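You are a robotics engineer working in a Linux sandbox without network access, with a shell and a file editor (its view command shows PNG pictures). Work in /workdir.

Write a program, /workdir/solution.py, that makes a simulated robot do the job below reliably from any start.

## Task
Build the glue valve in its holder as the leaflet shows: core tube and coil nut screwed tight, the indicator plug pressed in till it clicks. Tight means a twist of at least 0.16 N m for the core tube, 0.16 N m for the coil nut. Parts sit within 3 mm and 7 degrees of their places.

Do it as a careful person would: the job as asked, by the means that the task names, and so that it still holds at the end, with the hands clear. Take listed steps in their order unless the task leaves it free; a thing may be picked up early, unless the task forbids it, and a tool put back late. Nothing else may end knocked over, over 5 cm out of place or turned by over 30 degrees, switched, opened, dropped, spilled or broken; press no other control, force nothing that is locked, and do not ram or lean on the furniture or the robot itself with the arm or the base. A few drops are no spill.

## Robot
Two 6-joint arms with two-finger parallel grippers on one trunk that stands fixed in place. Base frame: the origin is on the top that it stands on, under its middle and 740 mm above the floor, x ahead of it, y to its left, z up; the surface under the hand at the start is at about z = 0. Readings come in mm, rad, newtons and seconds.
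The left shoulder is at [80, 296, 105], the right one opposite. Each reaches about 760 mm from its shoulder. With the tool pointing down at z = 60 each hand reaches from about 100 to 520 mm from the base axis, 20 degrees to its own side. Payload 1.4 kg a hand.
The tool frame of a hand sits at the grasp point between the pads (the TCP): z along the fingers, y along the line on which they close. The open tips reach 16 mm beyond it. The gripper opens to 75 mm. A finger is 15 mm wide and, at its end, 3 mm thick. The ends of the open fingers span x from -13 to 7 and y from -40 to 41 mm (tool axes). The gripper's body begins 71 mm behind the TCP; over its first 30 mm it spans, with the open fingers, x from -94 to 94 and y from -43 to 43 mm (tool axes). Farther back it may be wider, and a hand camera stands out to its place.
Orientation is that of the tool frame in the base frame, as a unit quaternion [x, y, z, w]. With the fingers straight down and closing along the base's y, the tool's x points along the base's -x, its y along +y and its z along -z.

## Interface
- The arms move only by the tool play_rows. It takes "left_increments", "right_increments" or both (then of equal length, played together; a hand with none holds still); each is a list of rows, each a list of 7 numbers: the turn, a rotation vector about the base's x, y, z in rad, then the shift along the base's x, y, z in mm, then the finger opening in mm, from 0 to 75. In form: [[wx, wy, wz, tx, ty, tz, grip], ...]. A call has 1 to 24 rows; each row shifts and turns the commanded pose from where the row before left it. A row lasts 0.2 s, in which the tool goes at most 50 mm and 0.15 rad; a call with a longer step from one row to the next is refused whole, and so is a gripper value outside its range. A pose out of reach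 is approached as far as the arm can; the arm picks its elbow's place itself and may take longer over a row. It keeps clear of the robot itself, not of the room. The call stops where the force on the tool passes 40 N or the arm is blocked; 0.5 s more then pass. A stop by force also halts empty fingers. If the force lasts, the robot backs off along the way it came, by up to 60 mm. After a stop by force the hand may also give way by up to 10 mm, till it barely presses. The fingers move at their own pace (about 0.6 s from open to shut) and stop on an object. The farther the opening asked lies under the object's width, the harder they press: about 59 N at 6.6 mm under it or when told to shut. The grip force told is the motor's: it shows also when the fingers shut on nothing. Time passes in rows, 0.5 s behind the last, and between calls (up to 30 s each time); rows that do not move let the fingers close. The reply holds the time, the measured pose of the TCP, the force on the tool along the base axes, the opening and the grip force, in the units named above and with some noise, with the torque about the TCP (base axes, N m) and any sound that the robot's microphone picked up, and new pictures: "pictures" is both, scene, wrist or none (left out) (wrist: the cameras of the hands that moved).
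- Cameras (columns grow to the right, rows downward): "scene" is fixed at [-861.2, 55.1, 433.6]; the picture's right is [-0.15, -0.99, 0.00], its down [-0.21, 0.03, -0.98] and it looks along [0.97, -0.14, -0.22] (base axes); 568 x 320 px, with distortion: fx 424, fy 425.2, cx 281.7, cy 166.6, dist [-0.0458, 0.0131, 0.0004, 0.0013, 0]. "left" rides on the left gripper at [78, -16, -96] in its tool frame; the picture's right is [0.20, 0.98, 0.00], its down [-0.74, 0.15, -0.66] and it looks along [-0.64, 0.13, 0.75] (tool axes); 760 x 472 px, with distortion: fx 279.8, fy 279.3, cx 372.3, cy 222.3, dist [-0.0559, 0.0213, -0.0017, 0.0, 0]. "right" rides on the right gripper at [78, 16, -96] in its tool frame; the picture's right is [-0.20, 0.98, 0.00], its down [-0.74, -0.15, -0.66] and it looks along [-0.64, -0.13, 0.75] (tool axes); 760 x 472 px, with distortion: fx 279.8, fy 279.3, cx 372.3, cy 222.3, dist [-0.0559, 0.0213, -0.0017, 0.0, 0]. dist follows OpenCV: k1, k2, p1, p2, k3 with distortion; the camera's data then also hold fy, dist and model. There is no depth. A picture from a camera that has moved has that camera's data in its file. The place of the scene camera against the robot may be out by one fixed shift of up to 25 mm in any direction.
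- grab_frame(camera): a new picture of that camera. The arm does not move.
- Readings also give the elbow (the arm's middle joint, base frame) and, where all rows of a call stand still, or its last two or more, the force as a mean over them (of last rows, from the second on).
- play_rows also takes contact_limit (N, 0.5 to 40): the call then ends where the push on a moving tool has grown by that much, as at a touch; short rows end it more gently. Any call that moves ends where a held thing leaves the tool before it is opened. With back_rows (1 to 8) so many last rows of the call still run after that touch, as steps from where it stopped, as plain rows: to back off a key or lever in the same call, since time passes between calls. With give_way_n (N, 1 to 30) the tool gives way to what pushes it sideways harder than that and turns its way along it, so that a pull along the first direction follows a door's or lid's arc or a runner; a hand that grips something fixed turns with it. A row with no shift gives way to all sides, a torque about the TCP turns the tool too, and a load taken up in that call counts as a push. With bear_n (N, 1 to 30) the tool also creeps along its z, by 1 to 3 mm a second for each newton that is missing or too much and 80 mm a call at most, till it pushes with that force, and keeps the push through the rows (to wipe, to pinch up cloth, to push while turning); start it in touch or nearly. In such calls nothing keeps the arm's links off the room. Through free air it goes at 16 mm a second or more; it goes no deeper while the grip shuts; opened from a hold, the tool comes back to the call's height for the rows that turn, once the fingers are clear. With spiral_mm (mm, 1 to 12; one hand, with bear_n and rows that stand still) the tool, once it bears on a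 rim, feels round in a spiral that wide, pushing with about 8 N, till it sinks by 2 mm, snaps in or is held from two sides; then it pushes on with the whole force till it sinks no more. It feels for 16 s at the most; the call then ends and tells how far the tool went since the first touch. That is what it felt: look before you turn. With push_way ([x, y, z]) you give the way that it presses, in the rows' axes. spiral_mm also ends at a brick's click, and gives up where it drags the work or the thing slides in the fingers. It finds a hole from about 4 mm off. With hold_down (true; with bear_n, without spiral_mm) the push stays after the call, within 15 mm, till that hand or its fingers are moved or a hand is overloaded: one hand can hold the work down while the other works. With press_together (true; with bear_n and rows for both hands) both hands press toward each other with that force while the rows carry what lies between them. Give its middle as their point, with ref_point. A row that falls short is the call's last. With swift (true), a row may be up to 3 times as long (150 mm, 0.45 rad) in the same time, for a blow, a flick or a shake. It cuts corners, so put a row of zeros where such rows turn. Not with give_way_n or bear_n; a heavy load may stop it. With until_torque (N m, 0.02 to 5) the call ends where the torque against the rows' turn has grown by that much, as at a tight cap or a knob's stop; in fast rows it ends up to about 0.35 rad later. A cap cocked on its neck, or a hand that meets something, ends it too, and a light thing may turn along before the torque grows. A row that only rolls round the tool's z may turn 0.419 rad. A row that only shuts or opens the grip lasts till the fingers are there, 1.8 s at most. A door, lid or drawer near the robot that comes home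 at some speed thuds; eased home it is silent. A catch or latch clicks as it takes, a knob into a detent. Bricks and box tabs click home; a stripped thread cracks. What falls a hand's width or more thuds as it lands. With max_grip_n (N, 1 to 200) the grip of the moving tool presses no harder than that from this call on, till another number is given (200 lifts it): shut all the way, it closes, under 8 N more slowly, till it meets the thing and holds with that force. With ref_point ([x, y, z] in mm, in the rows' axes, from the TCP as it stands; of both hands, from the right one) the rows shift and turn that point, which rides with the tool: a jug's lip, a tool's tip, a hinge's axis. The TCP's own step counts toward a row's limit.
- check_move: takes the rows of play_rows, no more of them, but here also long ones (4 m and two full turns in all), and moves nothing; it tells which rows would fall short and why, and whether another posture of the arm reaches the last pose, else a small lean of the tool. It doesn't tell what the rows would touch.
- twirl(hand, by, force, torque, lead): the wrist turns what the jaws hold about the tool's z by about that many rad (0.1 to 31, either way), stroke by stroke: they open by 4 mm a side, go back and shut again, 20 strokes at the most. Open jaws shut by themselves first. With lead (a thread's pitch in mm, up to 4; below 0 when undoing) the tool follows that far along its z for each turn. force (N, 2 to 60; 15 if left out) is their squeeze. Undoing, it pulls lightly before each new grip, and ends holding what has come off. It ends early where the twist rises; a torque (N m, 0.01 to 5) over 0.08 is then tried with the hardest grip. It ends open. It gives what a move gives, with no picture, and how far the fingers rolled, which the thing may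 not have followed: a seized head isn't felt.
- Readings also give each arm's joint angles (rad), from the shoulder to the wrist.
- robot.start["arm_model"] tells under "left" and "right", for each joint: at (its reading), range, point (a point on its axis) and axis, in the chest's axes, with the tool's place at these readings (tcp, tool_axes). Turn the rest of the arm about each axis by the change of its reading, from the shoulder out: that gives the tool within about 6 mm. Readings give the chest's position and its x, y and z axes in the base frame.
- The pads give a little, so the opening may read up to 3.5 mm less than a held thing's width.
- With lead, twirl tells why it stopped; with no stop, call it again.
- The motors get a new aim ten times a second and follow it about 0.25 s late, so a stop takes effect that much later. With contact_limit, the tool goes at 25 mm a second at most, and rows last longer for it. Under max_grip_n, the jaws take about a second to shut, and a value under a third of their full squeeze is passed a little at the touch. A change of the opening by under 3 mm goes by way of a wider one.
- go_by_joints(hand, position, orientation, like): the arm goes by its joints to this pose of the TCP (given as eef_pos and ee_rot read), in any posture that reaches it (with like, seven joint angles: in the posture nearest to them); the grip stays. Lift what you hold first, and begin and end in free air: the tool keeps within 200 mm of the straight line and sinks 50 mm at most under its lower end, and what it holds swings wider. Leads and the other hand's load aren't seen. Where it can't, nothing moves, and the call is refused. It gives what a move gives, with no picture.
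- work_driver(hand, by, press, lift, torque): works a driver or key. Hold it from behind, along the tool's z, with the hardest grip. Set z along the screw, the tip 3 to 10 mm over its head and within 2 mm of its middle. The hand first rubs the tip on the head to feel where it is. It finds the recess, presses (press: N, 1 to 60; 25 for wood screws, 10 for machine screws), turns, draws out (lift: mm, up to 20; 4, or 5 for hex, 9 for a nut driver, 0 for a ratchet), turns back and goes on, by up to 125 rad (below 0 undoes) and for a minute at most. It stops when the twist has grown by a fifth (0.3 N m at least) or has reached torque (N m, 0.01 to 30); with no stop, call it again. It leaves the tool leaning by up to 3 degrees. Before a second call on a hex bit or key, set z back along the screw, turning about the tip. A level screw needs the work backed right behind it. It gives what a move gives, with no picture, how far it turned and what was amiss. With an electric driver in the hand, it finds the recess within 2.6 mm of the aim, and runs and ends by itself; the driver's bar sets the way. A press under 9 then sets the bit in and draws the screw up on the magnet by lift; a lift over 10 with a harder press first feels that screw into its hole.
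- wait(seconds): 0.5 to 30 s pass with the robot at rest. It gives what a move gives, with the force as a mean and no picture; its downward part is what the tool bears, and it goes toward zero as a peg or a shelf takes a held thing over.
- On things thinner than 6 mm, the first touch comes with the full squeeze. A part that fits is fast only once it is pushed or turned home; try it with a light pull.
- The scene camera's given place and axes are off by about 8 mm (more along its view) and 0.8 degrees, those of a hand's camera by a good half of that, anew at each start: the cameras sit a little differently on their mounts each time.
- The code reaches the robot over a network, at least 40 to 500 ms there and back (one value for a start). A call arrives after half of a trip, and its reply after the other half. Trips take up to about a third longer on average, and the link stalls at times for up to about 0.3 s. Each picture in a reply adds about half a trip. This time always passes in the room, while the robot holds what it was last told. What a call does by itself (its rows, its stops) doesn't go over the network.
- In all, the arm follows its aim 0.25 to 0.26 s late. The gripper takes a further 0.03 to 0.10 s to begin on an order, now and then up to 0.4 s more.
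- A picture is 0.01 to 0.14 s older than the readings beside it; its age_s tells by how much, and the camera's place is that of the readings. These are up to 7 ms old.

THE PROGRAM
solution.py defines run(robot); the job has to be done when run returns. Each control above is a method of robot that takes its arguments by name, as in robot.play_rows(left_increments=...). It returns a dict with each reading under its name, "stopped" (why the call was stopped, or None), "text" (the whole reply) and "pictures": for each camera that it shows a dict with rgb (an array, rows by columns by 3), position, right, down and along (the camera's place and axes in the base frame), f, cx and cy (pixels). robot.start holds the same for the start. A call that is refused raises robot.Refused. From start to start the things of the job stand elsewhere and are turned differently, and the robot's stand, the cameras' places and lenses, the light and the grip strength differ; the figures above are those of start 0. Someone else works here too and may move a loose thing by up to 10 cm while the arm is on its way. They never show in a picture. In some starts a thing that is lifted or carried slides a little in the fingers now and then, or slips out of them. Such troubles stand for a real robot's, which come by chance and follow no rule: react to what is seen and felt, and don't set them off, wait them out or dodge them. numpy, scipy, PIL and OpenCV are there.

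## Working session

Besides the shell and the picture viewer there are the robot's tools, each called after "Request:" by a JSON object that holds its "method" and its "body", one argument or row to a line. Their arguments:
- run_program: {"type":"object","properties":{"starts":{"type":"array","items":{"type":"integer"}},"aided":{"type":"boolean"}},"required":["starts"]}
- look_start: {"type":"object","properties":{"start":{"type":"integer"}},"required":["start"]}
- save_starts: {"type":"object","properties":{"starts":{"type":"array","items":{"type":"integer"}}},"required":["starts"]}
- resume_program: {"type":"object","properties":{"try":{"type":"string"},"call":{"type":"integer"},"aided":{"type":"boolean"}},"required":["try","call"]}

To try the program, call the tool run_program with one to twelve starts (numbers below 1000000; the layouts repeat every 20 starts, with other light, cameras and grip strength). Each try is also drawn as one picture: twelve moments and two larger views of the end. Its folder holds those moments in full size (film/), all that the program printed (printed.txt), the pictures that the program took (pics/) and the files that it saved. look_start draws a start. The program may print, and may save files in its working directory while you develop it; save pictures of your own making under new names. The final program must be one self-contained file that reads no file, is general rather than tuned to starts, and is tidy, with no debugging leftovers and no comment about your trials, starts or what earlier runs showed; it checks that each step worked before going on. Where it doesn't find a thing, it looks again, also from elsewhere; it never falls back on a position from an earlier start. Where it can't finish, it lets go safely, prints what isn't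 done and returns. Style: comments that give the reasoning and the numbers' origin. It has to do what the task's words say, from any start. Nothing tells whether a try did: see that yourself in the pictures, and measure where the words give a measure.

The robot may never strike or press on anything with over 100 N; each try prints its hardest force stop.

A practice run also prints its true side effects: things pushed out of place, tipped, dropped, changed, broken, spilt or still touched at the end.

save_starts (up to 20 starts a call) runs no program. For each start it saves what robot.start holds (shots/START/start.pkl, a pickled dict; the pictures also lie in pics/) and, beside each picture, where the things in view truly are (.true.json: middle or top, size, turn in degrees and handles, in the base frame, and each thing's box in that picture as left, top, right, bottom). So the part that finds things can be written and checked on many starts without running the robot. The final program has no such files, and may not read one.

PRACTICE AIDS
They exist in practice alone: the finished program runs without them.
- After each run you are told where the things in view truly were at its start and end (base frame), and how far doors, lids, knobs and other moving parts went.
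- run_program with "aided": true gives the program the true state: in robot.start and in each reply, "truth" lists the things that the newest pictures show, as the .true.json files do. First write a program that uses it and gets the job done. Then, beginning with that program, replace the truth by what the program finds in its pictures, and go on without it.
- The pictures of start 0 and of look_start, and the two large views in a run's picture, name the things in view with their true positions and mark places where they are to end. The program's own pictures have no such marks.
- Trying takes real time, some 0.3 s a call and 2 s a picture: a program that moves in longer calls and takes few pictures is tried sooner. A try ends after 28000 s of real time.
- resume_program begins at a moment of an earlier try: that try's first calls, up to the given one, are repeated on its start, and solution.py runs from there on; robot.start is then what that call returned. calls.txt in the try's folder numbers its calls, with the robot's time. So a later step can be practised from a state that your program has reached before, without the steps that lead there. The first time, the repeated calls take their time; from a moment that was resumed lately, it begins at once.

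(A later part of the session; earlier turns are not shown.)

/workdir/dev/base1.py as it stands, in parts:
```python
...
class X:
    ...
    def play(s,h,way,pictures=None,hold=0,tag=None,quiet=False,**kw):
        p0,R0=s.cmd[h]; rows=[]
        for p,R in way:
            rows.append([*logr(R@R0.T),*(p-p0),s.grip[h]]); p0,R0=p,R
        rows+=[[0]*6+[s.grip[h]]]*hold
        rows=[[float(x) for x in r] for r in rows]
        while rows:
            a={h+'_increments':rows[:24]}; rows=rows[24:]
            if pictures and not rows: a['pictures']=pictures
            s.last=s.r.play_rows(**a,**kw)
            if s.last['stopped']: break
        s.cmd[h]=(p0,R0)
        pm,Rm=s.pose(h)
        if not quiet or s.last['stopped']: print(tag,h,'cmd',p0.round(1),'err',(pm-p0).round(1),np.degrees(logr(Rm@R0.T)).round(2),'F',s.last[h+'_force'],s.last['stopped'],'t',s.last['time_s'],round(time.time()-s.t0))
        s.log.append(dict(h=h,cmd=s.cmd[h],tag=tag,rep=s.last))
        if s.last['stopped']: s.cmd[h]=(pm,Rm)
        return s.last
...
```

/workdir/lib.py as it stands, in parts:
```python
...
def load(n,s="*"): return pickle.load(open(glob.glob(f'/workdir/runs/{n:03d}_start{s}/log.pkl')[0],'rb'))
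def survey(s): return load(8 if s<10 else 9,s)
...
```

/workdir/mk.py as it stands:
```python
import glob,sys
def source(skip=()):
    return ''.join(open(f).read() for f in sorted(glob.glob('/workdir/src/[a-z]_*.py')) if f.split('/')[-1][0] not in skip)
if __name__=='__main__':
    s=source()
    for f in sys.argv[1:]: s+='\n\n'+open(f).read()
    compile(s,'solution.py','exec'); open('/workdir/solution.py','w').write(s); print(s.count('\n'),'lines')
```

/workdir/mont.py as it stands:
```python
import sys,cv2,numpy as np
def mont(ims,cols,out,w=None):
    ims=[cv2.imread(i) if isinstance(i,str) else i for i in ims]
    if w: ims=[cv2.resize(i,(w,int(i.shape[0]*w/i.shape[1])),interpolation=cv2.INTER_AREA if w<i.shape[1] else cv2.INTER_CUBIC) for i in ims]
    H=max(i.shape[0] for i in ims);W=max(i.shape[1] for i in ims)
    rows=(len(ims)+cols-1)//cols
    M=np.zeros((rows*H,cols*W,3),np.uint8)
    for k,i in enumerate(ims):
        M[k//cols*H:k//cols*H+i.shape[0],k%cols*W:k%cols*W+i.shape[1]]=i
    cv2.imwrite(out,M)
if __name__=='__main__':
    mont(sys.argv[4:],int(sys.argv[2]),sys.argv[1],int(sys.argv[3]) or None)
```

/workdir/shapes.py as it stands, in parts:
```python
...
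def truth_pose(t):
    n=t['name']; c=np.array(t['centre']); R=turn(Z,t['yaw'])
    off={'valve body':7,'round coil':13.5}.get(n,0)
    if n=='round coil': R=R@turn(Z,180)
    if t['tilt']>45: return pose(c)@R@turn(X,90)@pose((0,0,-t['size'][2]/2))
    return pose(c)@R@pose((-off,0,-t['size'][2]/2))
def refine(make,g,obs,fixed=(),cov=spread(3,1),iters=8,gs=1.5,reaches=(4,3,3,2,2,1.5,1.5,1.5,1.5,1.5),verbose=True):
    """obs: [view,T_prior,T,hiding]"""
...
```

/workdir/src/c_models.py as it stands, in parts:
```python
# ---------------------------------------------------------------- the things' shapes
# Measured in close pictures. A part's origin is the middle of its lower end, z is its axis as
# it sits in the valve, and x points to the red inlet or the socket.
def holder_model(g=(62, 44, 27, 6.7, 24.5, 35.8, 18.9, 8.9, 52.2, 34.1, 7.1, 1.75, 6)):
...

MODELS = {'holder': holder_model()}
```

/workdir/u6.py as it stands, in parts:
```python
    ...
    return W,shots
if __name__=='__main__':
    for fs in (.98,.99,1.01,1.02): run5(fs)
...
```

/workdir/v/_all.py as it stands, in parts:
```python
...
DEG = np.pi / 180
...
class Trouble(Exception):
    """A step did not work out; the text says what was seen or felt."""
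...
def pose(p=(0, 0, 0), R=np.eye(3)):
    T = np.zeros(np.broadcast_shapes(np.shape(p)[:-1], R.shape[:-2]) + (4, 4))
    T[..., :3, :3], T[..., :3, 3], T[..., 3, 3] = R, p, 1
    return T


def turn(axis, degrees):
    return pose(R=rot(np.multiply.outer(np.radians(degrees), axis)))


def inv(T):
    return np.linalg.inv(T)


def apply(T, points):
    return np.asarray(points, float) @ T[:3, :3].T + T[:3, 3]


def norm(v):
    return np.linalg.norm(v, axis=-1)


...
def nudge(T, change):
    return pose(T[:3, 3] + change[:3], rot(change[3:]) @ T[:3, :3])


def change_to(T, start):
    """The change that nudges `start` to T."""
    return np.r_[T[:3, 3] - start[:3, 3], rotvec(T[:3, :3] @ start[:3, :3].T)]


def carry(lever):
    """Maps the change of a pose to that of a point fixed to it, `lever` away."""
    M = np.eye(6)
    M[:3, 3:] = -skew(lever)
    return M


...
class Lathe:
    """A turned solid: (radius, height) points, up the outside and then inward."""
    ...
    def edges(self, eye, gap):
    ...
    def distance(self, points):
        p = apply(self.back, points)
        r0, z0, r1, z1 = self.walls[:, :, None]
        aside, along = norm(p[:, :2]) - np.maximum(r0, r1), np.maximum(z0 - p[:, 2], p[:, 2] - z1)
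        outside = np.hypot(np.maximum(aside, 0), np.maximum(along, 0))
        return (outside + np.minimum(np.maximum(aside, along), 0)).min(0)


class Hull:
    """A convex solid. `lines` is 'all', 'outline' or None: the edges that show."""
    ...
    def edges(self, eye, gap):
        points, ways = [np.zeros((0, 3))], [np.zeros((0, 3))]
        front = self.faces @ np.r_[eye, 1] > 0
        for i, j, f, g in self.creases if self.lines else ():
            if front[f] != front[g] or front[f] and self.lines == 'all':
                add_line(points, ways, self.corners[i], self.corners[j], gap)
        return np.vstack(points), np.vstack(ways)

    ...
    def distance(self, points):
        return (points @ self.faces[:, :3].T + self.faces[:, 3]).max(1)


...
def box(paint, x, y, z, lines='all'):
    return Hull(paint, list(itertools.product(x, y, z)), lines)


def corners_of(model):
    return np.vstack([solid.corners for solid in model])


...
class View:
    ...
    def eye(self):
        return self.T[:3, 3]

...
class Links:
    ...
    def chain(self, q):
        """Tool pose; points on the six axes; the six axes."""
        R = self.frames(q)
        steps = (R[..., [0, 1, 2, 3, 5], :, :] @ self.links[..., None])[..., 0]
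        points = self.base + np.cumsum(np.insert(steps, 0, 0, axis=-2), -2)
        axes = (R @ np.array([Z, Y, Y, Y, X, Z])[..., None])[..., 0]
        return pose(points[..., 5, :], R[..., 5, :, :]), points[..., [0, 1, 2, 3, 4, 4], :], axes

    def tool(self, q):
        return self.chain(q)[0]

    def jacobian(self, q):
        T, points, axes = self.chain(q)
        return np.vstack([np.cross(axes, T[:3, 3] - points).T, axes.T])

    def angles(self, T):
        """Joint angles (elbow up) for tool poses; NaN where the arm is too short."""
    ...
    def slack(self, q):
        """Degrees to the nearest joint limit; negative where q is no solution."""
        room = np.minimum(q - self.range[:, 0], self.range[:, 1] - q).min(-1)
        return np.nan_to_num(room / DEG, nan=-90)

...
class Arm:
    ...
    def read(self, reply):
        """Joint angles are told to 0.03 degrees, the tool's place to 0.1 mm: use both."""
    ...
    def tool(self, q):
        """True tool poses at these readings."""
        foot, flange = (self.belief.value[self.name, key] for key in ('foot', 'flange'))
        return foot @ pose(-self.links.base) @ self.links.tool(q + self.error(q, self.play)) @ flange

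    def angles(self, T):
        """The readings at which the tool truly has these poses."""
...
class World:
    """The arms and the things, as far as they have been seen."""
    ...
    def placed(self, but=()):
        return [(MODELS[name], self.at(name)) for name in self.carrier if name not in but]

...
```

View /workdir/v/a.png

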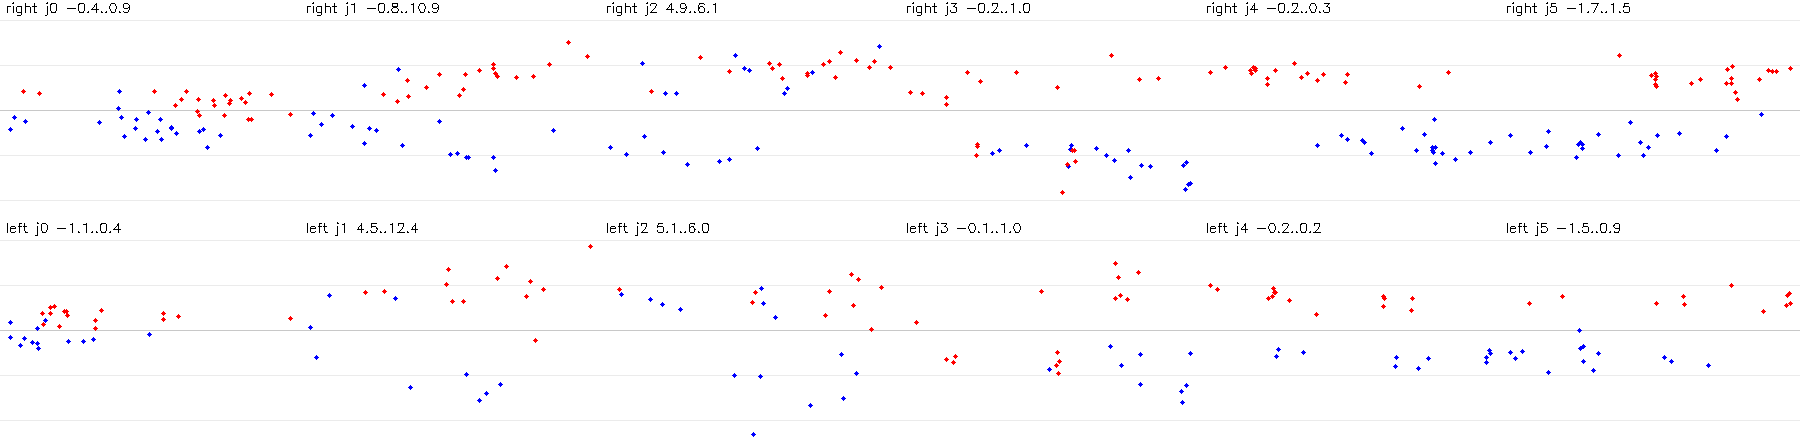

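```bash
cd /workdir && cat > u10.py <<'EOF'
from lib import *
from shapes import truth_pose
H={0:(397,-130,-44),1:(379,-169,-90),2:(383,134,-90),3:(335,-19,-90),4:(373,-73,-90),5:(327,31,-90),6:(378,-135,-45),7:(368,36,-90),8:(368,133,-90),9:(390,-162,-90),10:(365,35,-90),11:(375,-169,-90),12:(303,-62,-45),13:(376,134,-90),14:(367,-75,-90),15:(377,23,-90),16:(327,27,-90),17:(330,-22,-90),18:(374,123,-90),19:(385,22,-90)}
def truths(s):
    T={}
    for e in survey(s)[::-1]:
        for t in e['rep'].get('truth') or []: T[t['name']]=t
    return T
if __name__=='__main__':
  ims=[]
  for s in range(20):
    T=truths(s); Th=pose((*H[s][:2],0))@turn(Z,H[s][2]); l=T['leaflet']; im=np.full((400,480,3),255,np.uint8)
    px=lambda p:(int(240-p[1]*.4),int(385-p[0]*.45))
    def rect(c,sz,yaw,col): cv2.polylines(im,[np.array([px(apply(pose((c[0],c[1],0))@turn(Z,yaw),(a*sz[0]/2,b*sz[1]/2,0))) for a,b in((1,1),(1,-1),(-1,-1),(-1,1))])],True,col)
    rect(H[s],(124,88),H[s][2],(0,0,160))
    for n,t in T.items():
        rect(t['centre'],t['size'] if t['tilt']<45 else (13,48),t['yaw'],(0,0,0)); cv2.putText(im,n.split()[-1][:4],px(t['centre']),0,.4,(200,0,0))
    for y in(300,-300): cv2.ellipse(im,px((60,y)),(int(450*.4),int(450*.45)),0,0,360,(0,200,0)); cv2.circle(im,px((60,y)),10,(0,200,0))
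    cv2.putText(im,str(s),(5,25),0,.8,(0,0,255),2); cv2.rectangle(im,(0,0),(479,399),(99,99,99)); ims.append(im)
    print(s,apply(inv(Th),l['centre'])[:2].round(),l['yaw']-H[s][2],end=' | ')
  mont(ims,4,'v/a.png')
EOF
python3 u10.py
```

```text
0 [  1. 245.] -1.0 | 1 [-58. 234.] -3.0 | 2 [  4. 251.] 0.0 | 3 [ 15. 234.] 0.0 | 4 [ -3. 261.] 0.0 | 5 [ 48. 232.] 0.0 | 6 [-17. 255.] -1.0 | 7 [  6. 266.] 0.0 | 8 [  3. 266.] 0.0 | 9 [ 63. 217.] 4.0 | 10 [  6. 259.] -2.0 | 11 [  1. 259.] 0.0 | 12 [ 12. 264.] 0.0 | 13 [  4. 258.] 0.0 | 14 [ 43. 255.] -2.0 | 15 [ 26. 249.] -2.0 | 16 [ -3. 257.] 0.0 | 17 [ -2. 254.] 0.0 | 18 [-39. 227.] 1.0 | 19 [ -5. 239.] -1.0 | 
```

View /workdir/v/a.png

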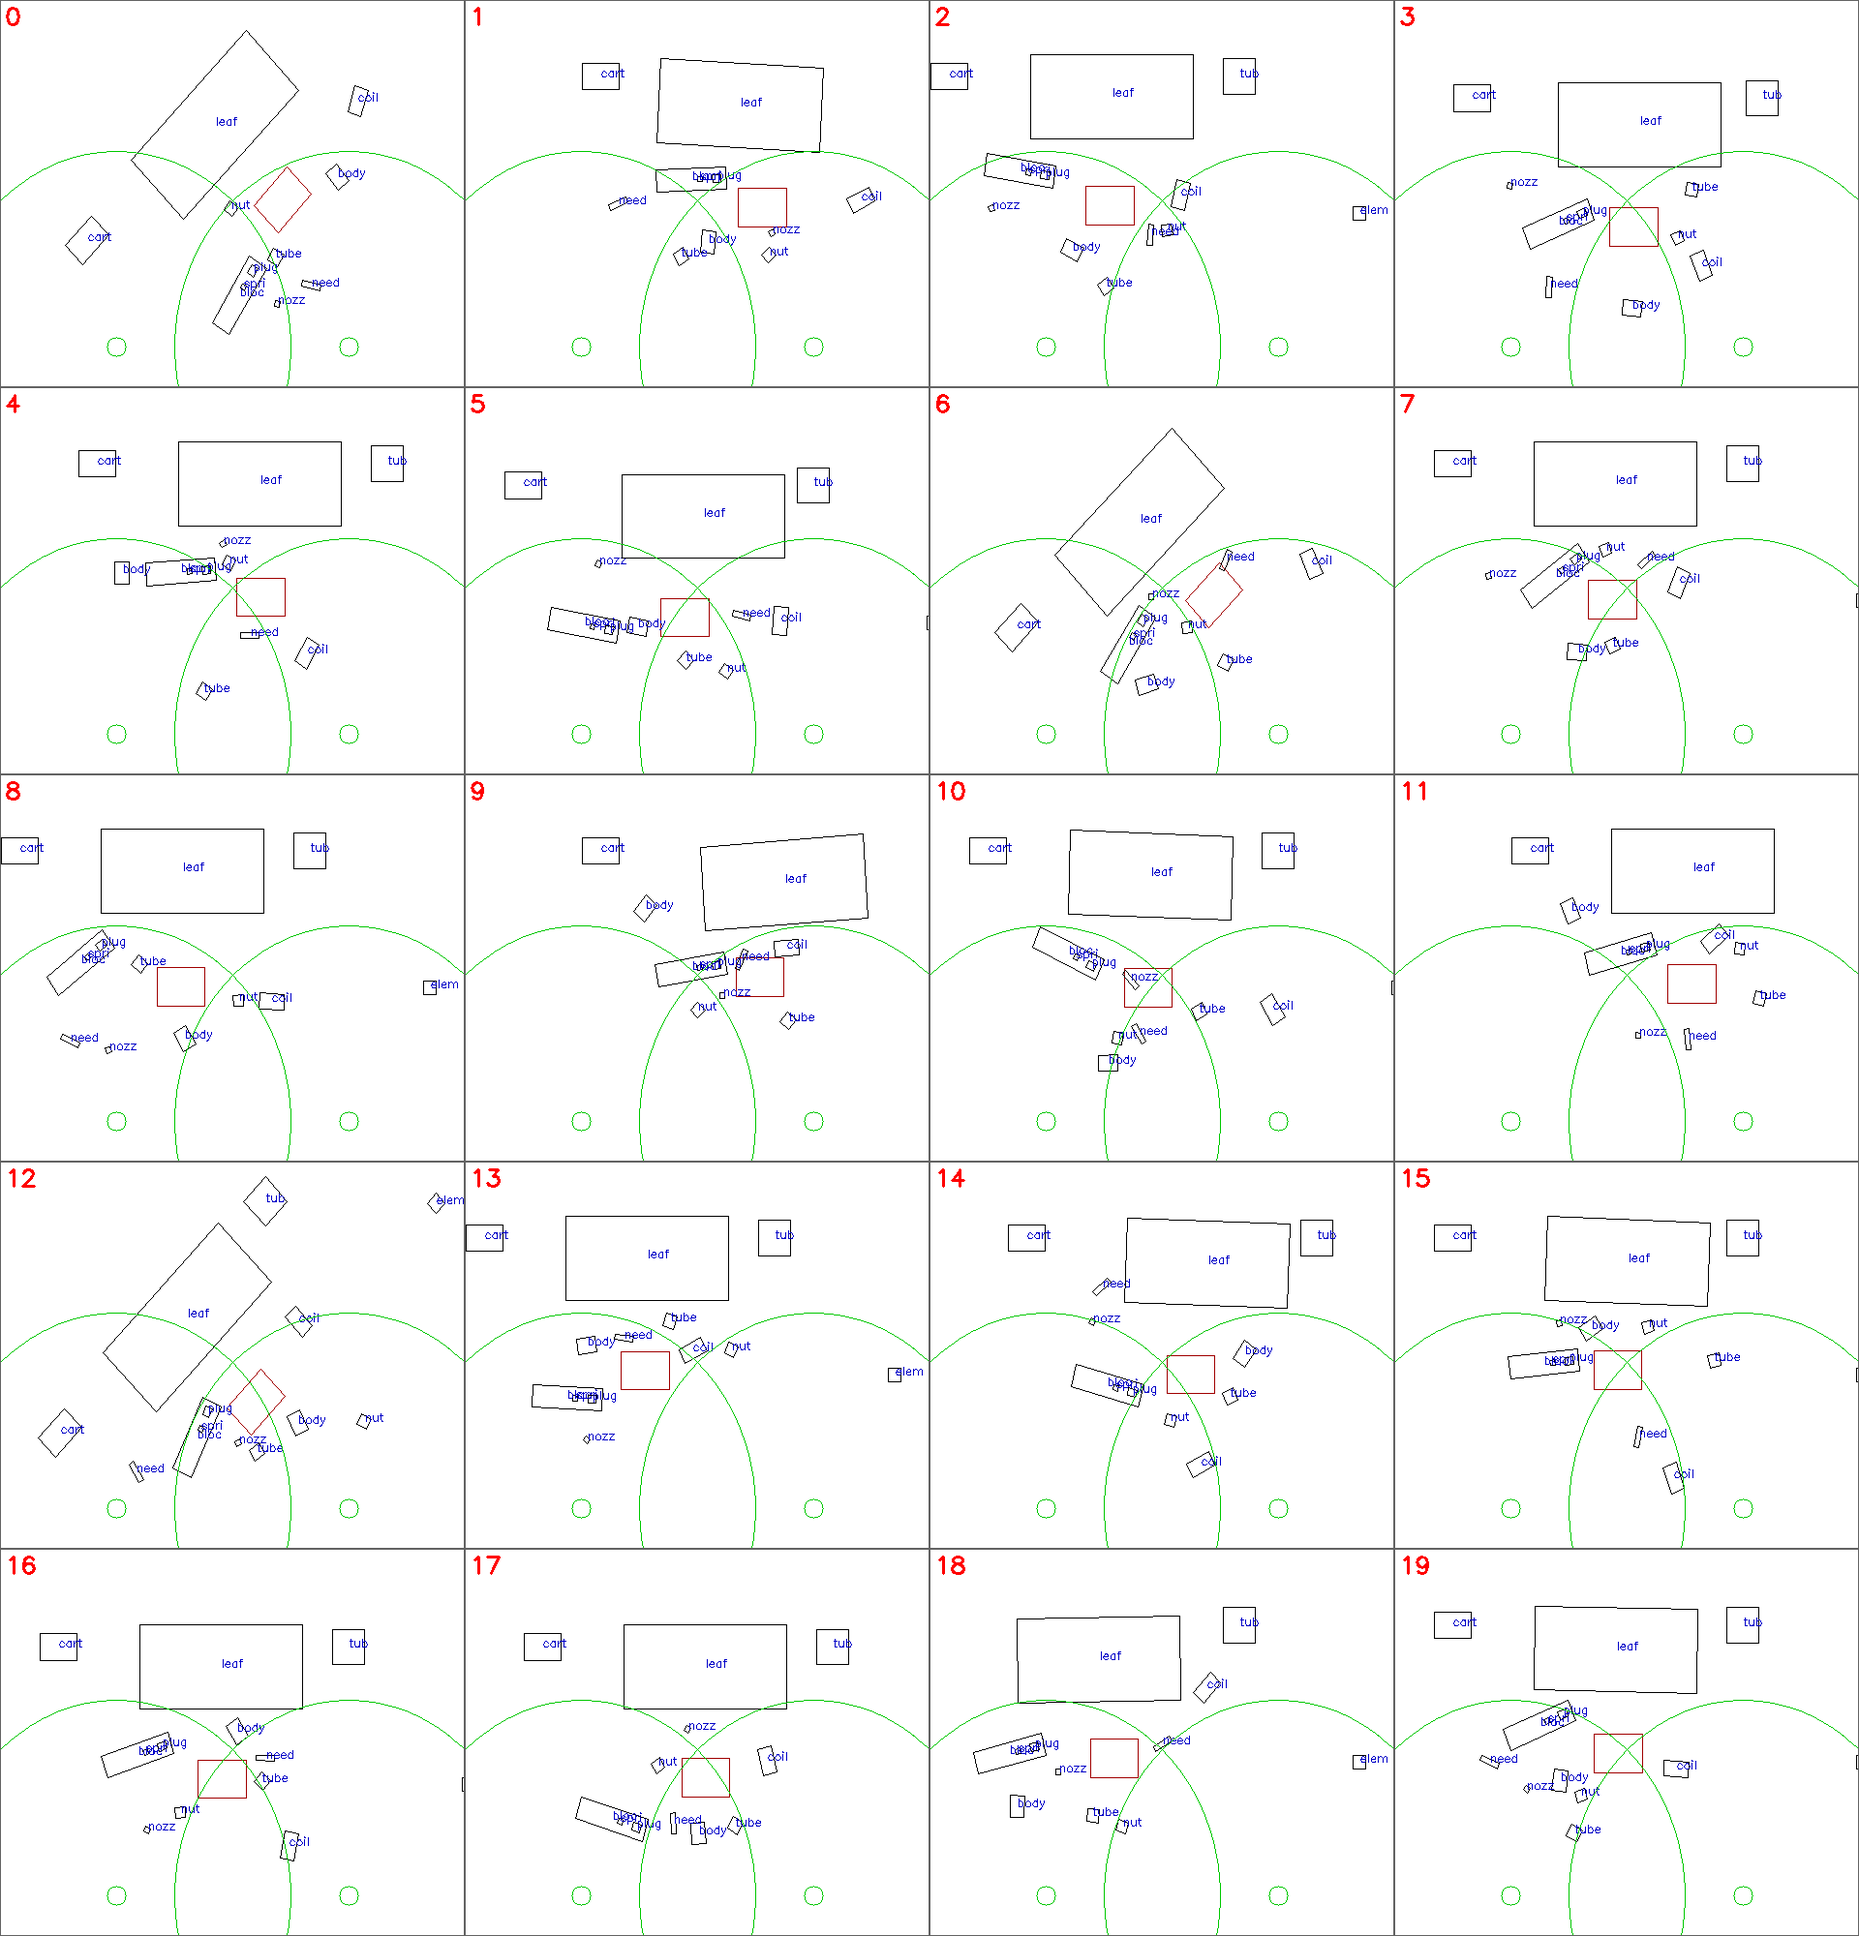

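```bash
cd /workdir
python3 - <<'EOF'
s=open('src/c_models.py').read()
s=s[:s.index("MODELS = ")]
s+='''def along_x(height):
    return pose((0, 0, height)) @ turn(Y, 90)


def band(paint, radius, low, high):
    return Lathe(paint, [(radius + .05, low), (radius + .05, high)])


MODELS = {
    'holder': holder_model(),
    'body': [box('blue', (-18, 18), (-18, 18), (0, 26)),
             Lathe('steel', [(9.85, 26), (9.85, 35.7), (6.75, 35.7), (6.75, 26)], mute=(3,)),
             Lathe('brass', [(6.2, 18), (6.2, 28.8), (0, 28.8)], along_x(11)),
             Lathe('red', [(4.5, 28.8), (4.5, 33), (0, 33)], along_x(11))],
    'nozzle': [Lathe('brass', [(0, 0), (.85, 0), (3.6, 8.3), (3.6, 20.5), (6.45, 20.8), (6.45, 34), (3.85, 34), (0, 26)],
                     mute=(2, 3))],
    'needle': [Lathe('steel', [(0, 0), (.6, 0), (1.1, 2), (1.1, 14.3), (6.3, 14.8), (6.3, 40), (2.9, 40), (2.9, 48), (0, 48)],
                     mute=(2, 3)),
               band('black', 6.3, 30.1, 32.8)],
    'spring': [Lathe('steel', [(6, 0), (6, 18), (4.4, 18), (4.4, 0)], mute=(0, 3))],
    'tube': [Lathe('steel', [(0, 0), (14.7, 0), (14.7, 15), (8.9, 15), (8.9, 50), (3.8, 50), (3.8, 64.8), (0, 64.8)])],
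    'coil': [Lathe('black', [(0, 0), (17.9, 0), (17.9, 35.8), (9.5, 35.8), (9.5, 0)], mute=(4,)),
             band('yellow', 17.9, 27.6, 33.1), band('steel', 17.9, 2, 8.6),
             box('black', (14, 44.8), (-10.9, 10.9), (6.3, 26)),
             box('black', (24.8, 40.8), (-5.5, 5.5), (25, 26.05))],
    'nut': [Lathe('brass', [(0, 0), (10, 0), (10, 4), (13.5, 4.5), (13.5, 14.5), (12.3, 16), (4.3, 16), (4.3, 0)],
                  mute=(1, 2, 4, 7))],
    'plug': [box('cream', (-10.8, 10.8), (-8.9, 8.9), (9, 32.8)),
             Lathe('orange', [(3.2, 32.8), (3.2, 35), (0, 35)], mute=(1,)),
             box('black', (-7.5, 7.5), (-5, 5), (0, 9))],
    'rack': [box('black', (-90, 90), (-26, 26), (0, 30))],
    'leaflet': [Hull('paper', [(x, y, z) for x in (-210, 210) for y, z in ((-96, 0), (40, 265), (96, 0))])],
}
PARTS = ('body', 'nozzle', 'needle', 'spring', 'tube', 'coil', 'nut', 'plug')     # the leaflet's order
'''
open('src/c_models.py','w').write(s)
EOF
cat > src/i_room.py <<'EOF'


# ---------------------------------------------------------------- room to move

def finger_balls():
    """Balls (x, y from the pad, z, radius) that fill a finger's wedge."""
    balls = []
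    for z in (14.5, 11, 7, 2, -4, -11, -20, -30, -41, -53):
        far, thick = np.interp(-z, [-14, 8, 58], [-2.7, -21.6, -62]), np.interp(-z, [-16, 8, 58], [3.2, 6.2, 26])
        r = thick / 2
        balls += [(x, r, z, r) for x in np.linspace(7.3 - r, far + r, int(np.clip((7.3 - far) / thick, 3, 5)))]
    return np.array(balls)


FINGER = finger_balls()
PALM = np.array([(x, y, -75, 14) for x in (-58, -40, -22) for y in (-50, -25, 0, 25, 50)]
                + [(-44, 0, -112, 42), (-44, 0, -160, 42), (30, 0, -105, 24), (78, 16, -98, 22), (78, -16, -98, 22)])
POLE = [Lathe('grey', [(62, 0), (62, 110), (30, 110), (30, 900)])]      # the camera mast between the arms


def hand_balls(opening):
    finger = FINGER + [0, opening / 2, 0, 0]
    return np.vstack([finger, finger * [1, -1, 1, 1], PALM])


@functools.lru_cache
def part_points(name):
    """Points on a part's edges, as balls of no size."""
    points = np.vstack([solid.edges(eye, 7)[0] for solid in MODELS[name] for eye in (np.array([300, 200, 400.]), np.array([-300, -200, -400.]))])
    points = points[np.unique(np.round(points / 5), axis=0, return_index=True)[1]]
    return np.c_[points, np.zeros(len(points))]


def moved_balls(T, balls):
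    centres = balls[:, :3] @ np.swapaxes(T[..., :3, :3], -1, -2) + T[..., None, :3, 3]
    return np.concatenate([centres, np.broadcast_to(balls[:, 3:], centres.shape[:-1] + (1,))], -1)


def link_balls(arm, q):
    """Balls along the upper arm, forearm and wrist; the links are up to 80 mm thick."""
    joints = arm.links.chain(q)[1]
    share = np.linspace(0, 1, 6)[:, None]
    centres = np.concatenate([joints[..., k, None, :] * (1 - share) + joints[..., k + 1, None, :] * share for k in (1, 2)]
                             + [joints[..., 4:5, :]], -2)
    return np.concatenate([centres, np.full(centres.shape[:-1] + (1,), 45.)], -1)


def gap_to(placed, balls, far=40.):
    """Least distance, up to `far`, of each set of balls (n, m, 4) from (model, pose) pairs."""
    flat = balls.reshape(-1, 4)
    gap = np.full(len(flat), far)
    for model, T in placed:
        local, corners = apply(inv(T), flat[:, :3]), corners_of(model)
        outside = np.maximum(corners.min(0) - local, local - corners.max(0)).max(1)
        near = np.flatnonzero(outside - flat[:, 3] < gap)
        for solid in model if len(near) else ():
            gap[near] = np.minimum(gap[near], solid.distance(local[near]) - flat[near, 3])
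    return gap.reshape(balls.shape[:-1]).min(-1)


def height_of(balls):
    return (balls[..., 2] - balls[..., 3]).min(-1)
EOF
cat > src/j_motion.py <<'EOF'


# ---------------------------------------------------------------- moving

LAG = np.array([.4, .9, .85, .7, .8, .75]) * DEG    # how far friction keeps each joint behind its aim
LEVER = np.array([380, 380, 300, 240, 170, 90.])     # about how many mm of the hand a rad of each joint moves


class Rig:
    """The robot's controls, for arms that stick and trail."""

    def __init__(self, robot):
        self.robot, self.reply, self.world = robot, robot.start, World(robot.start)
        for arm in self.world.arms.values():
            arm.aim, arm.grip = arm.q, 75.
            arm.lag = np.array([LAG, LAG])          # going up, going down
            arm.kick = 1.15 * arm.lag               # the pulse that just starts a joint

    def call(self, control, **arguments):
        self.reply = getattr(self.robot, control)(**arguments)
        for arm in self.world.arms.values():
            arm.read(self.reply)
        return self.reply

    def play(self, arm, aims, **options):
        """Give the motors these aims, one a row. Returns why the robot stopped, if it did."""
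        path = [arm.aim]
        for aim in aims:
            change = change_to(*arm.links.tool(np.array([aim, path[-1]])))
            n = int(max(norm(change[:3]) / 45, norm(change[3:]) / .14)) + 1     # the limits of a row
            path += list(np.linspace(path[-1], aim, n + 1)[1:])
        poses = arm.links.tool(np.array(path))
        rows = [[*map(float, np.roll(change_to(b, a), 3)), float(arm.grip)] for a, b in zip(poses, poses[1:])]
        for first in range(0, len(rows), 24):
            self.call('play_rows', **{arm.name + '_increments': rows[first:first + 24]}, **options)
            if self.reply['stopped']:
                arm.aim = arm.q
                return self.reply['stopped']
        arm.aim = path[-1]

    def follow(self, arm, path, **options):
        """Lead the joints through these postures, each aim ahead by the joint's lag."""
        path = np.vstack([arm.q, path])
        aims, way, mark = [], np.zeros(6), path[0]
        for q in path[1:]:
            clear = abs(q - mark) > .1 * DEG
            way, mark = np.where(clear, np.sign(q - mark), way), np.where(clear, q, mark)
            aims.append(q + way * np.where(way > 0, *arm.lag))
        aims = [np.clip(aim, *(arm.links.range + [.004, -.004]).T) for aim in aims]
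        aims = [aim if abs(arm.links.angles(arm.links.tool(aim)) - aim).max() < .01 else q for aim, q in zip(aims, path[1:])]
        return self.play(arm, aims + aims[-1:], **options)

    def pulse(self, arm, wanted):
        """Move joints by fractions of a degree.

        A joint that is pulled steadily breaks loose with a jump of 0.3 degrees. A short pull
        that is taken back moves it by about 0.7 of what lies beyond a threshold; the
        thresholds are learnt from what each pulse did.
        """
        before, way = arm.q, np.sign(wanted)
        side = (way < 0).astype(int), np.arange(6)
        beyond = np.minimum(abs(wanted) / .7, abs(wanted) + .15 * DEG)
        size = arm.kick[side] + beyond
        self.play(arm, [before + way * size] * 2 + [before + wanted])
        done = (arm.q - before) * way
        short = abs(wanted) - done + np.where(done < .04 * DEG, .06 * DEG, 0)
        arm.kick[side] = np.clip(arm.kick[side] + abs(way) * np.clip(.9 * short, -.3 * DEG, .3 * DEG), .3 * LAG, 2.5 * LAG)

    def settle(self, arm, goal, point=None, mm=.3, degrees=.6, height=.8, tries=8):
        """Bring the tool to a pose. `point` (tool frame) is what has to be right to `mm` sideways."""
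        point = pose(np.zeros(3) if point is None else point)
        scale = 1 / np.r_[mm, mm, height, np.full(3, degrees * DEG)]
        subsets = np.array(list(itertools.product((0, 1), repeat=6)))
        for k in range(tries + 1):
            T = arm.T
            miss = change_to(goal @ point, T @ point) * scale
            if max(norm(miss[:2]), abs(miss[2]), norm(miss[3:])) < 1:
                return True
            if k == tries:
                return False
            # Each joint that moves adds an error of its own, so move as few as will do.
            J = scale[:, None] * (carry(T[:3, :3] @ point[:3, 3]) @ arm.links.jacobian(arm.q))
            A = J * subsets[:, None, :]
            steps = np.linalg.solve(A.transpose(0, 2, 1) @ A + np.eye(6), (miss @ A)[..., None])[..., 0]
            scatter = norm(J.T) * (.04 * DEG + .15 * abs(steps)) * subsets
            self.pulse(arm, steps[(norm(miss - steps @ J.T) ** 2 + norm(scatter) ** 2).argmin()])

    def line(self, arm, goal, step=8., **options):
        """Go straight to a pose, `step` mm a row."""
        T = arm.T
        change = change_to(goal, T)
        n = int(max(norm(change[:3]) / step, norm(change[3:]) * 200 / step)) + 1
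        path = arm.angles(np.array([nudge(T, change * k / n) for k in range(1, n + 1)]))
        if arm.links.slack(path).min() < 0:
            raise Trouble('a straight move leaves the reach of the %s arm' % arm.name)
        return self.follow(arm, path, **options)

    def held_by(self, arm):
        return next((name for name, carrier in self.world.carrier.items() if carrier is arm), None)

    def room(self, arm, q):
        """For postures: the distance from all known things, and the height above the bench."""
        held = self.held_by(arm)
        balls = hand_balls(arm.opening)
        if held:
            balls = np.vstack([balls, moved_balls(self.world.belief.value[held], part_points(held))])
        balls = np.concatenate([moved_balls(arm.tool(q), balls), link_balls(arm, q)[:, 2:]], 1)
        gap = np.minimum(gap_to(self.world.placed(but=[held]) + [(POLE, np.eye(4))], balls), self.gap_to_other_arm(arm, balls))
        return np.c_[gap, height_of(balls)]

    def gap_to_other_arm(self, arm, balls):
        other, = set(self.world.arms.values()) - {arm}
        theirs = np.vstack([moved_balls(other.T, hand_balls(other.opening)[::3]), moved_balls(other.T, PALM), link_balls(other, other.q)])
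        mine = balls[:, (balls[0, :, 3] > 10) | (np.arange(balls.shape[1]) % 5 == 0), None]
        return (norm(mine[..., :3] - theirs[:, :3]) - mine[..., 3] - theirs[:, 3]).min((1, 2)) - 10

    def route(self, arm, goal):
        """Postures from here to `goal` that keep 20 mm from things and 75 mm above the bench.

        The height clears any loose part, wherever someone may have put it. Both margins
        shrink toward the ends. Detours lift the hand by leaning the shoulder back.
        """
        ends = np.array([arm.q, goal])
        at_ends, chance = self.room(arm, ends), np.random.default_rng(0)
        lifts = [(a, b) for a in (0, 8, 16, 28) for b in (0, 8, 16, 28)]
        detours = [ends - np.outer(lift, [0, DEG, 0, 0, 0, 0]) for lift in sorted(lifts, key=sum)]
        detours += [ends + chance.normal([0, -.4, 0, 0, 0, 0], [.2, .5, .3, .4, .2, .5], (2, 6)) * k / 150 for k in range(20, 220)]
        for via in detours:
            corners = [ends[0], *via, ends[1]]
            path = np.vstack([np.linspace(a, b, int(norm((b - a) * LEVER) / 12) + 2)[1:] for a, b in zip(corners, corners[1:])])
            if arm.links.slack(via).min() < min(2, arm.links.slack(ends).min()):
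                continue
            from_ends = norm(arm.tool(path)[:, None, :3, 3] - arm.tool(ends)[:, :3, 3])
            needed = np.minimum([20, 75], (at_ends - 1 + from_ends[..., None] * [.1, .4]).min(1))
            if (self.room(arm, path) > needed).all():
                return corners
        raise Trouble('no free way for the %s arm' % arm.name)

    def travel(self, arm, goal):
        """Go to a posture through free air, slowly near both ends."""
        corners = np.array(self.route(arm, goal))
        marks = np.r_[0, np.cumsum(norm(np.diff(corners, axis=0) * LEVER) + 1e-6)]
        steps, s = list(marks[1:]), 0
        while (s := s + min(42, 8 + .6 * min(s, marks[-1] - s))) < marks[-1] - 3:
            if abs(marks - s).min() > 4:
                steps.append(s)
        steps = np.unique(np.round(steps, 3))
        stopped = self.follow(arm, np.array([np.interp(steps, marks, joint) for joint in corners.T]).T)
        if stopped:
            raise Trouble('the %s arm was stopped on its way: %s' % (arm.name, stopped))

    def fingers(self, arm, opening, force=200):
        arm.grip = opening
        self.play(arm, [arm.aim], max_grip_n=force)

    def picture(self, arm):
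        return self.call('grab_frame', camera=arm.name)['pictures'][arm.name]
EOF
cat > dev/log.py <<'EOF'
import pickle, time, os, traceback
np.set_printoptions(suppress=True,precision=2,linewidth=170)
class Logged:
    def __init__(s,robot): s._r=robot; s.start=robot.start; s.Refused=robot.Refused; s.log=[dict(call='start',args={},rep=robot.start,h=None,tag=None)]; s.t0=time.time(); s.truth={}
    def __getattr__(s,k):
        def f(**a):
            rep=getattr(s._r,k)(**a); s.log.append(dict(call=k,args=a,rep=rep,h=a.get('camera'),tag=TAG[0]))
            for t in rep.get('truth') or []: s.truth[SHORT.get(t['name'],t['name'])]=t
            if rep['stopped'] or 'sound' in rep or 'short' in rep['text'] or 'hear' in rep['text']: print('   !',len(s.log)-1,k,rep['stopped'],'|',rep['text'].split('time_s')[0][:300].replace('\n',' '),rep.get('sound'))
            return rep
        return f
    def save(s): pickle.dump(s.log,open('log.pkl','wb')); print('calls',len(s.log)-1,'real',round(time.time()-s.t0),'sim',s.log[-1]['rep']['time_s'])
TAG=['']
SHORT={'valve body':'body','brass nozzle':'nozzle','armature needle':'needle','return spring':'spring','core tube':'tube','round coil':'coil','coil nut':'nut','indicator plug':'plug','valve parts block':'rack'}
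MMD=np.array([1,1,1,DEG,DEG,DEG])
EOF
cat > dev/e1.py <<'EOF'
def run(robot):
    R=Logged(robot); g=Rig(R); arm=g.world.arms['right']; rng=np.random.default_rng(1); N=[]
    try:
        T=pose((300,-200,120))@turn(Z,20)@turn(Y,180)
        g.travel(arm,arm.angles(T)); print(change_to(arm.T,T)/MMD)
        A=arm.links.tool(arm.q); from scipy.spatial.transform import Rotation
        rep=g.call('go_by_joints',hand='right',position=[float(x) for x in A[:3,3]+[0,0,3]],orientation=[float(x) for x in Rotation.from_matrix(A[:3,:3]).as_quat()]); print(rep['text']); arm.aim=arm.links.angles(pose((0,0,3))@A)
        for k in range(10):
            T=pose((rng.uniform(330,400),rng.uniform(-250,-170),100))@turn(Z,rng.uniform(-30,70))@turn(Y,180-rng.uniform(10,20))
            g.travel(arm,arm.angles(pose((0,0,20))@T)); g.line(arm,T); e0=change_to(arm.T,T)/MMD; n=len(R.log); ok=g.settle(arm,T,(0,0,25),tries=12); n1=len(R.log)-n
            T=pose((*rng.normal(0,.6,2),0))@T; n=len(R.log); ok2=g.settle(arm,T,(0,0,25),tries=12)
            print(k,e0,ok,n1,ok2,len(R.log)-n)
        print(arm.kick/DEG)
        print(g.call('grab_frame',camera='right').keys())
    except Exception: traceback.print_exc()
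    R.save()
EOF
python3 mk.py dev/log.py dev/e1.py; sed -i 's/            arm.aim, arm.grip = arm.q, 75./&/' src/j_motion.py
cat > u11.py <<'EOF'
from lib import *
class F:
    start=survey(1)[0]['rep']
g=Rig(F); arm=g.world.arms['right']; T=pose((300,-200,120))@turn(Z,20)@turn(Y,180); t=time.time(); print(np.array(g.route(arm,arm.angles(T))),time.time()-t)
print([len(part_points(n)) for n in PARTS],len(hand_balls(10)))
EOF
python3 u11.py
```

```text
1023 lines
[[ 0.01  0.44  1.29  1.42 -0.01  0.02]
 [ 0.01  0.44  1.29  1.42 -0.01  0.02]
 [ 0.39  0.12  1.7   1.3  -0.    0.04]
 [ 0.39  0.12  1.7   1.3  -0.    0.04]] 0.010540246963500977
[102, 26, 46, 14, 86, 130, 37, 55] 86
```

Request:
{"method": "run_program", "body": {
  "starts": [1,4]
}}

```text
start 1: the program crashed; ended at 130 s after 78 calls; force stops 0; side effects: none; picture: runs/010_start1/film.png
truly, at the start (base frame, mm): valve body middle [300.0, -29.0, 18.0], turned -7.0 degrees; brass nozzle middle [322.0, -193.0, 17.0], turned -150.0 degrees; armature needle middle [388.0, 204.0, 6.0], turned -157.0 degrees; return spring middle [444.0, -7.0, 33.0], turned -88.0 degrees; round coil middle [396.0, -423.0, 18.0], turned -64.0 degrees; core tube middle [267.0, 41.0, 33.0], turned 31.0 degrees; coil nut middle [270.0, -185.0, 8.0], turned -136.0 degrees; indicator plug middle [446.0, -51.0, 39.0], turned -88.0 degrees; leaflet middle [613.0, -111.0, 133.0], turned -93.0 degrees; shim carton middle [680.0, 250.0, 26.0], turned -90.0 degrees; valve parts block middle [443.0, 15.0, 15.0], turned -88.0 degrees
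truly, at the end (base frame, mm): valve body middle [300.0, -29.0, 18.0], turned -7.0 degrees; brass nozzle middle [322.0, -193.0, 17.0], turned -150.0 degrees; armature needle middle [388.0, 204.0, 6.0], turned -157.0 degrees; return spring middle [444.0, -7.0, 33.0], turned -88.0 degrees; round coil middle [396.0, -423.0, 18.0], turned -64.0 degrees; core tube middle [267.0, 41.0, 33.0], turned 31.0 degrees; coil nut middle [270.0, -185.0, 8.0], turned -136.0 degrees; indicator plug middle [446.0, -51.0, 39.0], turned -88.0 degrees; valve parts block middle [443.0, 15.0, 15.0], turned -88.0 degrees; leaflet middle [613.0, -111.0, 133.0], turned -93.0 degrees; shim carton middle [680.0, 250.0, 26.0], turned -90.0 degrees
[-1.02  0.28 -1.01 -0.16  0.26 -0.03]
time_s: 3.9
left_eef_pos: [397.7, 293.9, 117.3]
left_ee_rot: [-0.002, 1.0, -0.005, -0.002]
left_force: [0.9, 0.1, -0.5]
left_moment: [0.01, 0.0, -0.02]
left_opening: 75.0
left_grasp_force: 0.0
left_joint angles: [0.01, 0.433, 0.0, 1.328, 1.384, 1.56, 0.014]
left_elbow: [191.2, 299.1, 344.8]
right_eef_pos: [302.4, -198.1, 123.1]
right_ee_rot: [-0.174, 0.985, 0.001, 0.008]
right_force: [-1.0, -0.1, -1.1]
right_moment: [0.01, -0.02, 0.0]
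right_opening: 75.0
right_grasp_force: 0.0
right_joint angles: [0.393, 0.119, 0.0, 1.705, 1.302, 1.573, 0.044]
right_elbow: [107.0, -279.8, 367.0]
chest position: [-0.1, -0.2, 105.1]
chest axes: [[1.0, 0.0, 0.0], [0.0, 1.0, 0.0], [0.0, 0.0, 1.0]]
0 [-0.14  0.76  1.2  -0.22  0.04  0.06] True 6 True 2
1 [-1.42  0.11  0.31  0.    0.28 -0.03] True 2 True 0
2 [-1.89  1.36  0.36 -0.03  0.21  0.04] True 2 True 0
3 [-1.05  0.21  0.98 -0.01  0.06  0.16] True 1 True 3
4 [-0.62 -0.77  0.91 -0.13  0.21 -0.19] True 4 True 0
5 [-2.06 -0.59 -0.58 -0.19  0.22  0.07] True 6 True 1
6 [-2.25 -1.15 -0.32 -0.21  0.36 -0.32] True 2 True 1
7 [-2.77 -0.9  -1.39 -0.34  0.6   0.23] True 2 True 3
8 [-1.49 -0.4   0.67 -0.02  0.12  0.28] True 8 True 5
9 [-1.05  0.23  0.33 -0.04  0.2   0.22] True 4 True 3
[[0.46 0.79 0.98 0.39 0.67 0.99]
 [0.46 0.95 1.15 1.14 0.76 0.76]]
Traceback (most recent call last):
  File "solution.py", line 1021, in run
    print(g.call('grab_frame',camera='right').keys())
          ~~~~~~^^^^^^^^^^^^^^^^^^^^^^^^^^^^^
  File "solution.py", line 853, in call
    arm.read(self.reply)
    ~~~~~~~~^^^^^^^^^^^^
  File "solution.py", line 570, in read
    q = self.links.posture(reply[self.name + '_joint angles'])
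                           ~~~~~^^^^^^^^^^^^^^^^^^^^^^^^^^^^^
KeyError: 'right_joint angles'
Traceback (most recent call last):
  File "solution.py", line 1023, in run
    R.save()
    ~~~~~~^^
  File "solution.py", line 1002, in save
    def save(s): pickle.dump(s.log,open('log.pkl','wb')); print('calls',len(s.log)-1,'real',round(time.time()-s.t0),'sim',s.log[-1]['rep']['time_s'])
                                                                                                                          ~~~~~~~~~~~~~~~~^^^^^^^^^^
KeyError: 'time_s'

start 4: the program crashed; ended at 182 s after 124 calls; force stops 0; side effects: none; picture: runs/010_start4/film.png
truly, at the start (base frame, mm): valve body middle [429.0, 285.0, 18.0], turned 0.0 degrees; brass nozzle middle [496.0, 24.0, 17.0], turned 125.0 degrees; armature needle middle [285.0, -45.0, 6.0], turned -180.0 degrees; return spring middle [433.0, 111.0, 33.0], turned -86.0 degrees; round coil middle [245.0, -193.0, 18.0], turned -31.0 degrees; core tube middle [157.0, 73.0, 33.0], turned -34.0 degrees; coil nut middle [453.0, 8.0, 8.0], turned 152.0 degrees; indicator plug middle [436.0, 67.0, 39.0], turned -86.0 degrees; valve parts block middle [432.0, 133.0, 15.0], turned -86.0 degrees; shim carton middle [680.0, 350.0, 26.0], turned -90.0 degrees; grease tub middle [680.0, -400.0, 37.0], turned -90.0 degrees; leaflet middle [634.0, -70.0, 133.0], turned -90.0 degrees
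truly, at the end (base frame, mm): valve body middle [429.0, 285.0, 18.0], turned 0.0 degrees; brass nozzle middle [496.0, 24.0, 17.0], turned 125.0 degrees; armature needle middle [285.0, -45.0, 6.0], turned -180.0 degrees; return spring middle [433.0, 111.0, 33.0], turned -86.0 degrees; round coil middle [245.0, -193.0, 18.0], turned -31.0 degrees; core tube middle [157.0, 73.0, 33.0], turned -34.0 degrees; coil nut middle [453.0, 8.0, 8.0], turned 152.0 degrees; indicator plug middle [436.0, 67.0, 39.0], turned -86.0 degrees; valve parts block middle [432.0, 133.0, 15.0], turned -86.0 degrees; shim carton middle [680.0, 350.0, 26.0], turned -90.0 degrees; leaflet middle [634.0, -70.0, 133.0], turned -90.0 degrees; grease tub middle [680.0, -400.0, 37.0], turned -90.0 degrees
[-1.53 -0.88 -1.09  0.04  0.15 -0.39]
time_s: 3.6
left_eef_pos: [396.6, 294.0, 117.1]
left_ee_rot: [-0.002, 1.0, -0.005, -0.003]
left_force: [0.5, 0.3, 0.0]
left_moment: [0.02, -0.01, -0.02]
left_opening: 75.0
left_grasp_force: 0.1
left_joint angles: [0.01, 0.433, 0.0, 1.33, 1.386, 1.56, 0.014]
left_elbow: [191.0, 298.9, 345.0]
right_eef_pos: [301.5, -199.6, 122.9]
right_ee_rot: [-0.17, 0.985, 0.002, 0.008]
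right_force: [-1.4, -0.6, -0.3]
right_moment: [-0.01, -0.02, 0.0]
right_opening: 75.0
right_grasp_force: 0.1
right_joint angles: [0.386, 0.112, 0.0, 1.714, 1.3, 1.571, 0.044]
right_elbow: [106.0, -281.3, 367.2]
chest position: [0.1, -0.1, 105.0]
chest axes: [[1.0, 0.0, 0.0], [0.0, 1.0, 0.0], [0.0, 0.0, 1.0]]
0 [-0.73  0.68  1.17 -0.07 -0.06 -0.33] True 9 True 5
1 [-0.76  0.51  0.76  0.06  0.17  0.24] True 3 True 0
2 [-1.56 -1.01 -0.67 -0.08  0.36 -0.39] True 3 True 1
3 [-1.1  -1.32 -0.6  -0.37  0.19  0.28] True 3 True 7
4 [-1.42 -1.83  1.21 -0.09  0.2  -0.13] False 12 False 12
5 [-0.31 -0.5   0.48 -0.07  0.18 -0.2 ] True 9 True 4
6 [-1.05  0.08 -0.4  -0.01  0.22 -0.11] True 2 True 4
7 [ 0.5  -2.27  0.13 -0.23  0.12  0.15] True 1 True 1
8 [-0.97 -0.37 -0.76 -0.18  0.25  0.16] True 6 True 1
9 [-0.4  -0.53  0.88  0.08  0.16 -0.24] True 7 True 11
[[0.46 0.62 0.98 0.99 0.73 0.62]
 [0.46 1.25 0.98 0.69 0.98 0.61]]
Traceback (most recent call last):
  File "solution.py", line 1021, in run
    print(g.call('grab_frame',camera='right').keys())
          ~~~~~~^^^^^^^^^^^^^^^^^^^^^^^^^^^^^
  File "solution.py", line 853, in call
    arm.read(self.reply)
    ~~~~~~~~^^^^^^^^^^^^
  File "solution.py", line 570, in read
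    q = self.links.posture(reply[self.name + '_joint angles'])
                           ~~~~~^^^^^^^^^^^^^^^^^^^^^^^^^^^^^
KeyError: 'right_joint angles'
Traceback (most recent call last):
  File "solution.py", line 1023, in run
    R.save()
    ~~~~~~^^
  File "solution.py", line 1002, in save
    def save(s): pickle.dump(s.log,open('log.pkl','wb')); print('calls',len(s.log)-1,'real',round(time.time()-s.t0),'sim',s.log[-1]['rep']['time_s'])
                                                                                                                          ~~~~~~~~~~~~~~~~^^^^^^^^^^
KeyError: 'time_s'
```

```bash
cd /workdir && cat > u12.py <<'EOF'
from lib import *
from scipy.spatial.transform import Rotation
ims=[]
for s in (1,4):
    L=load(10,s); st=L[0]['rep']; h='right'; W=World(st); arm=W.arms[h]; a=arm.links; aim=a.tool(arm.q); D=[]; Pl=[]
    for e in L[1:-1]:
        q0=arm.q; arm.read(e['rep']); way=[]
        if e['call']=='go_by_joints': aim=pose(e['args']['position'],Rotation.from_quat(e['args']['orientation']).as_matrix())
        else:
            for r in e['args'][h+'_increments']: aim=nudge(aim,np.roll(r[:6],3)); way.append(a.angles(aim))
        tau=a.jacobian(arm.q).T@np.r_[np.array(e['rep'][h+'_force'])/1000,e['rep'][h+'_moment']]
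        D.append(((a.angles(aim)-arm.q),tau))
        if len(way)==3 and np.allclose(way[0],way[1]): Pl.append(((way[0]-q0)/DEG,(arm.q-q0)/DEG))
    D=np.array(D); Pl=np.array(Pl); print(s,D[:2,0]/DEG,D[:2,1])
    for j in range(6):
        k,c=np.polyfit(D[2:,0,j],D[2:,1,j],1); print(j,'kp',k.round(1),'offset deg',(c/k/DEG).round(2),'res deg',(np.std(D[2:,1,j]-k*D[2:,0,j])/k/DEG).round(2))
        im=np.full((300,300,3),255,np.uint8); cv2.line(im,(0,150),(300,150),(200,200,200)); cv2.line(im,(150,0),(150,300),(200,200,200))
        for k in(-1,1): cv2.line(im,(150+70*k,0),(150+70*k,300),(230,230,230)); cv2.line(im,(0,150+k*100),(300,150+k*100),(230,230,230))
        for x,y in Pl[:,:,j]: cv2.circle(im,(int(150+70*x),int(150-200*y)),2,(0,0,255),-1)
        cv2.putText(im,f'{s} j{j}',(5,15),0,.5,(0,0,0)); ims.append(im)
mont(ims,6,'v/a.png')
EOF
python3 u12.py
```

```text
1 [[ 0.17 -0.96  0.67 -0.68  0.66  0.5 ]
 [ 0.01 -0.1  -0.6   0.74 -0.01  0.  ]] [[-0.24 -0.44 -1.09 -0.53  0.1  -0.04]
 [ 0.08  0.23  0.45  0.17 -0.05  0.01]]
0 kp -8.2 offset deg 0.17 res deg -0.98
1 kp -0.3 offset deg 7.67 res deg -53.05
2 kp -39.5 offset deg 0.04 res deg -0.51
3 kp 16.3 offset deg 0.04 res deg 0.95
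4 kp -1.1 offset deg -0.79 res deg -3.66
5 kp -1.3 offset deg 0.14 res deg -1.6
4 [[ 0.52 -0.6   0.28 -0.48  0.78  0.44]
 [ 0.06 -0.09 -0.66  0.67 -0.    0.06]] [[-0.01 -0.14 -0.98 -0.72 -0.02 -0.01]
 [-0.    0.03  0.42  0.34  0.02 -0.  ]]
0 kp -18.4 offset deg -0.15 res deg -0.54
1 kp 1.9 offset deg -0.78 res deg 7.43
2 kp -51.0 offset deg -0.02 res deg -0.35
3 kp 23.4 offset deg 0.11 res deg 0.61
4 kp -0.8 offset deg 1.05 res deg -6.7
5 kp -2.2 offset deg -0.15 res deg -1.03
```

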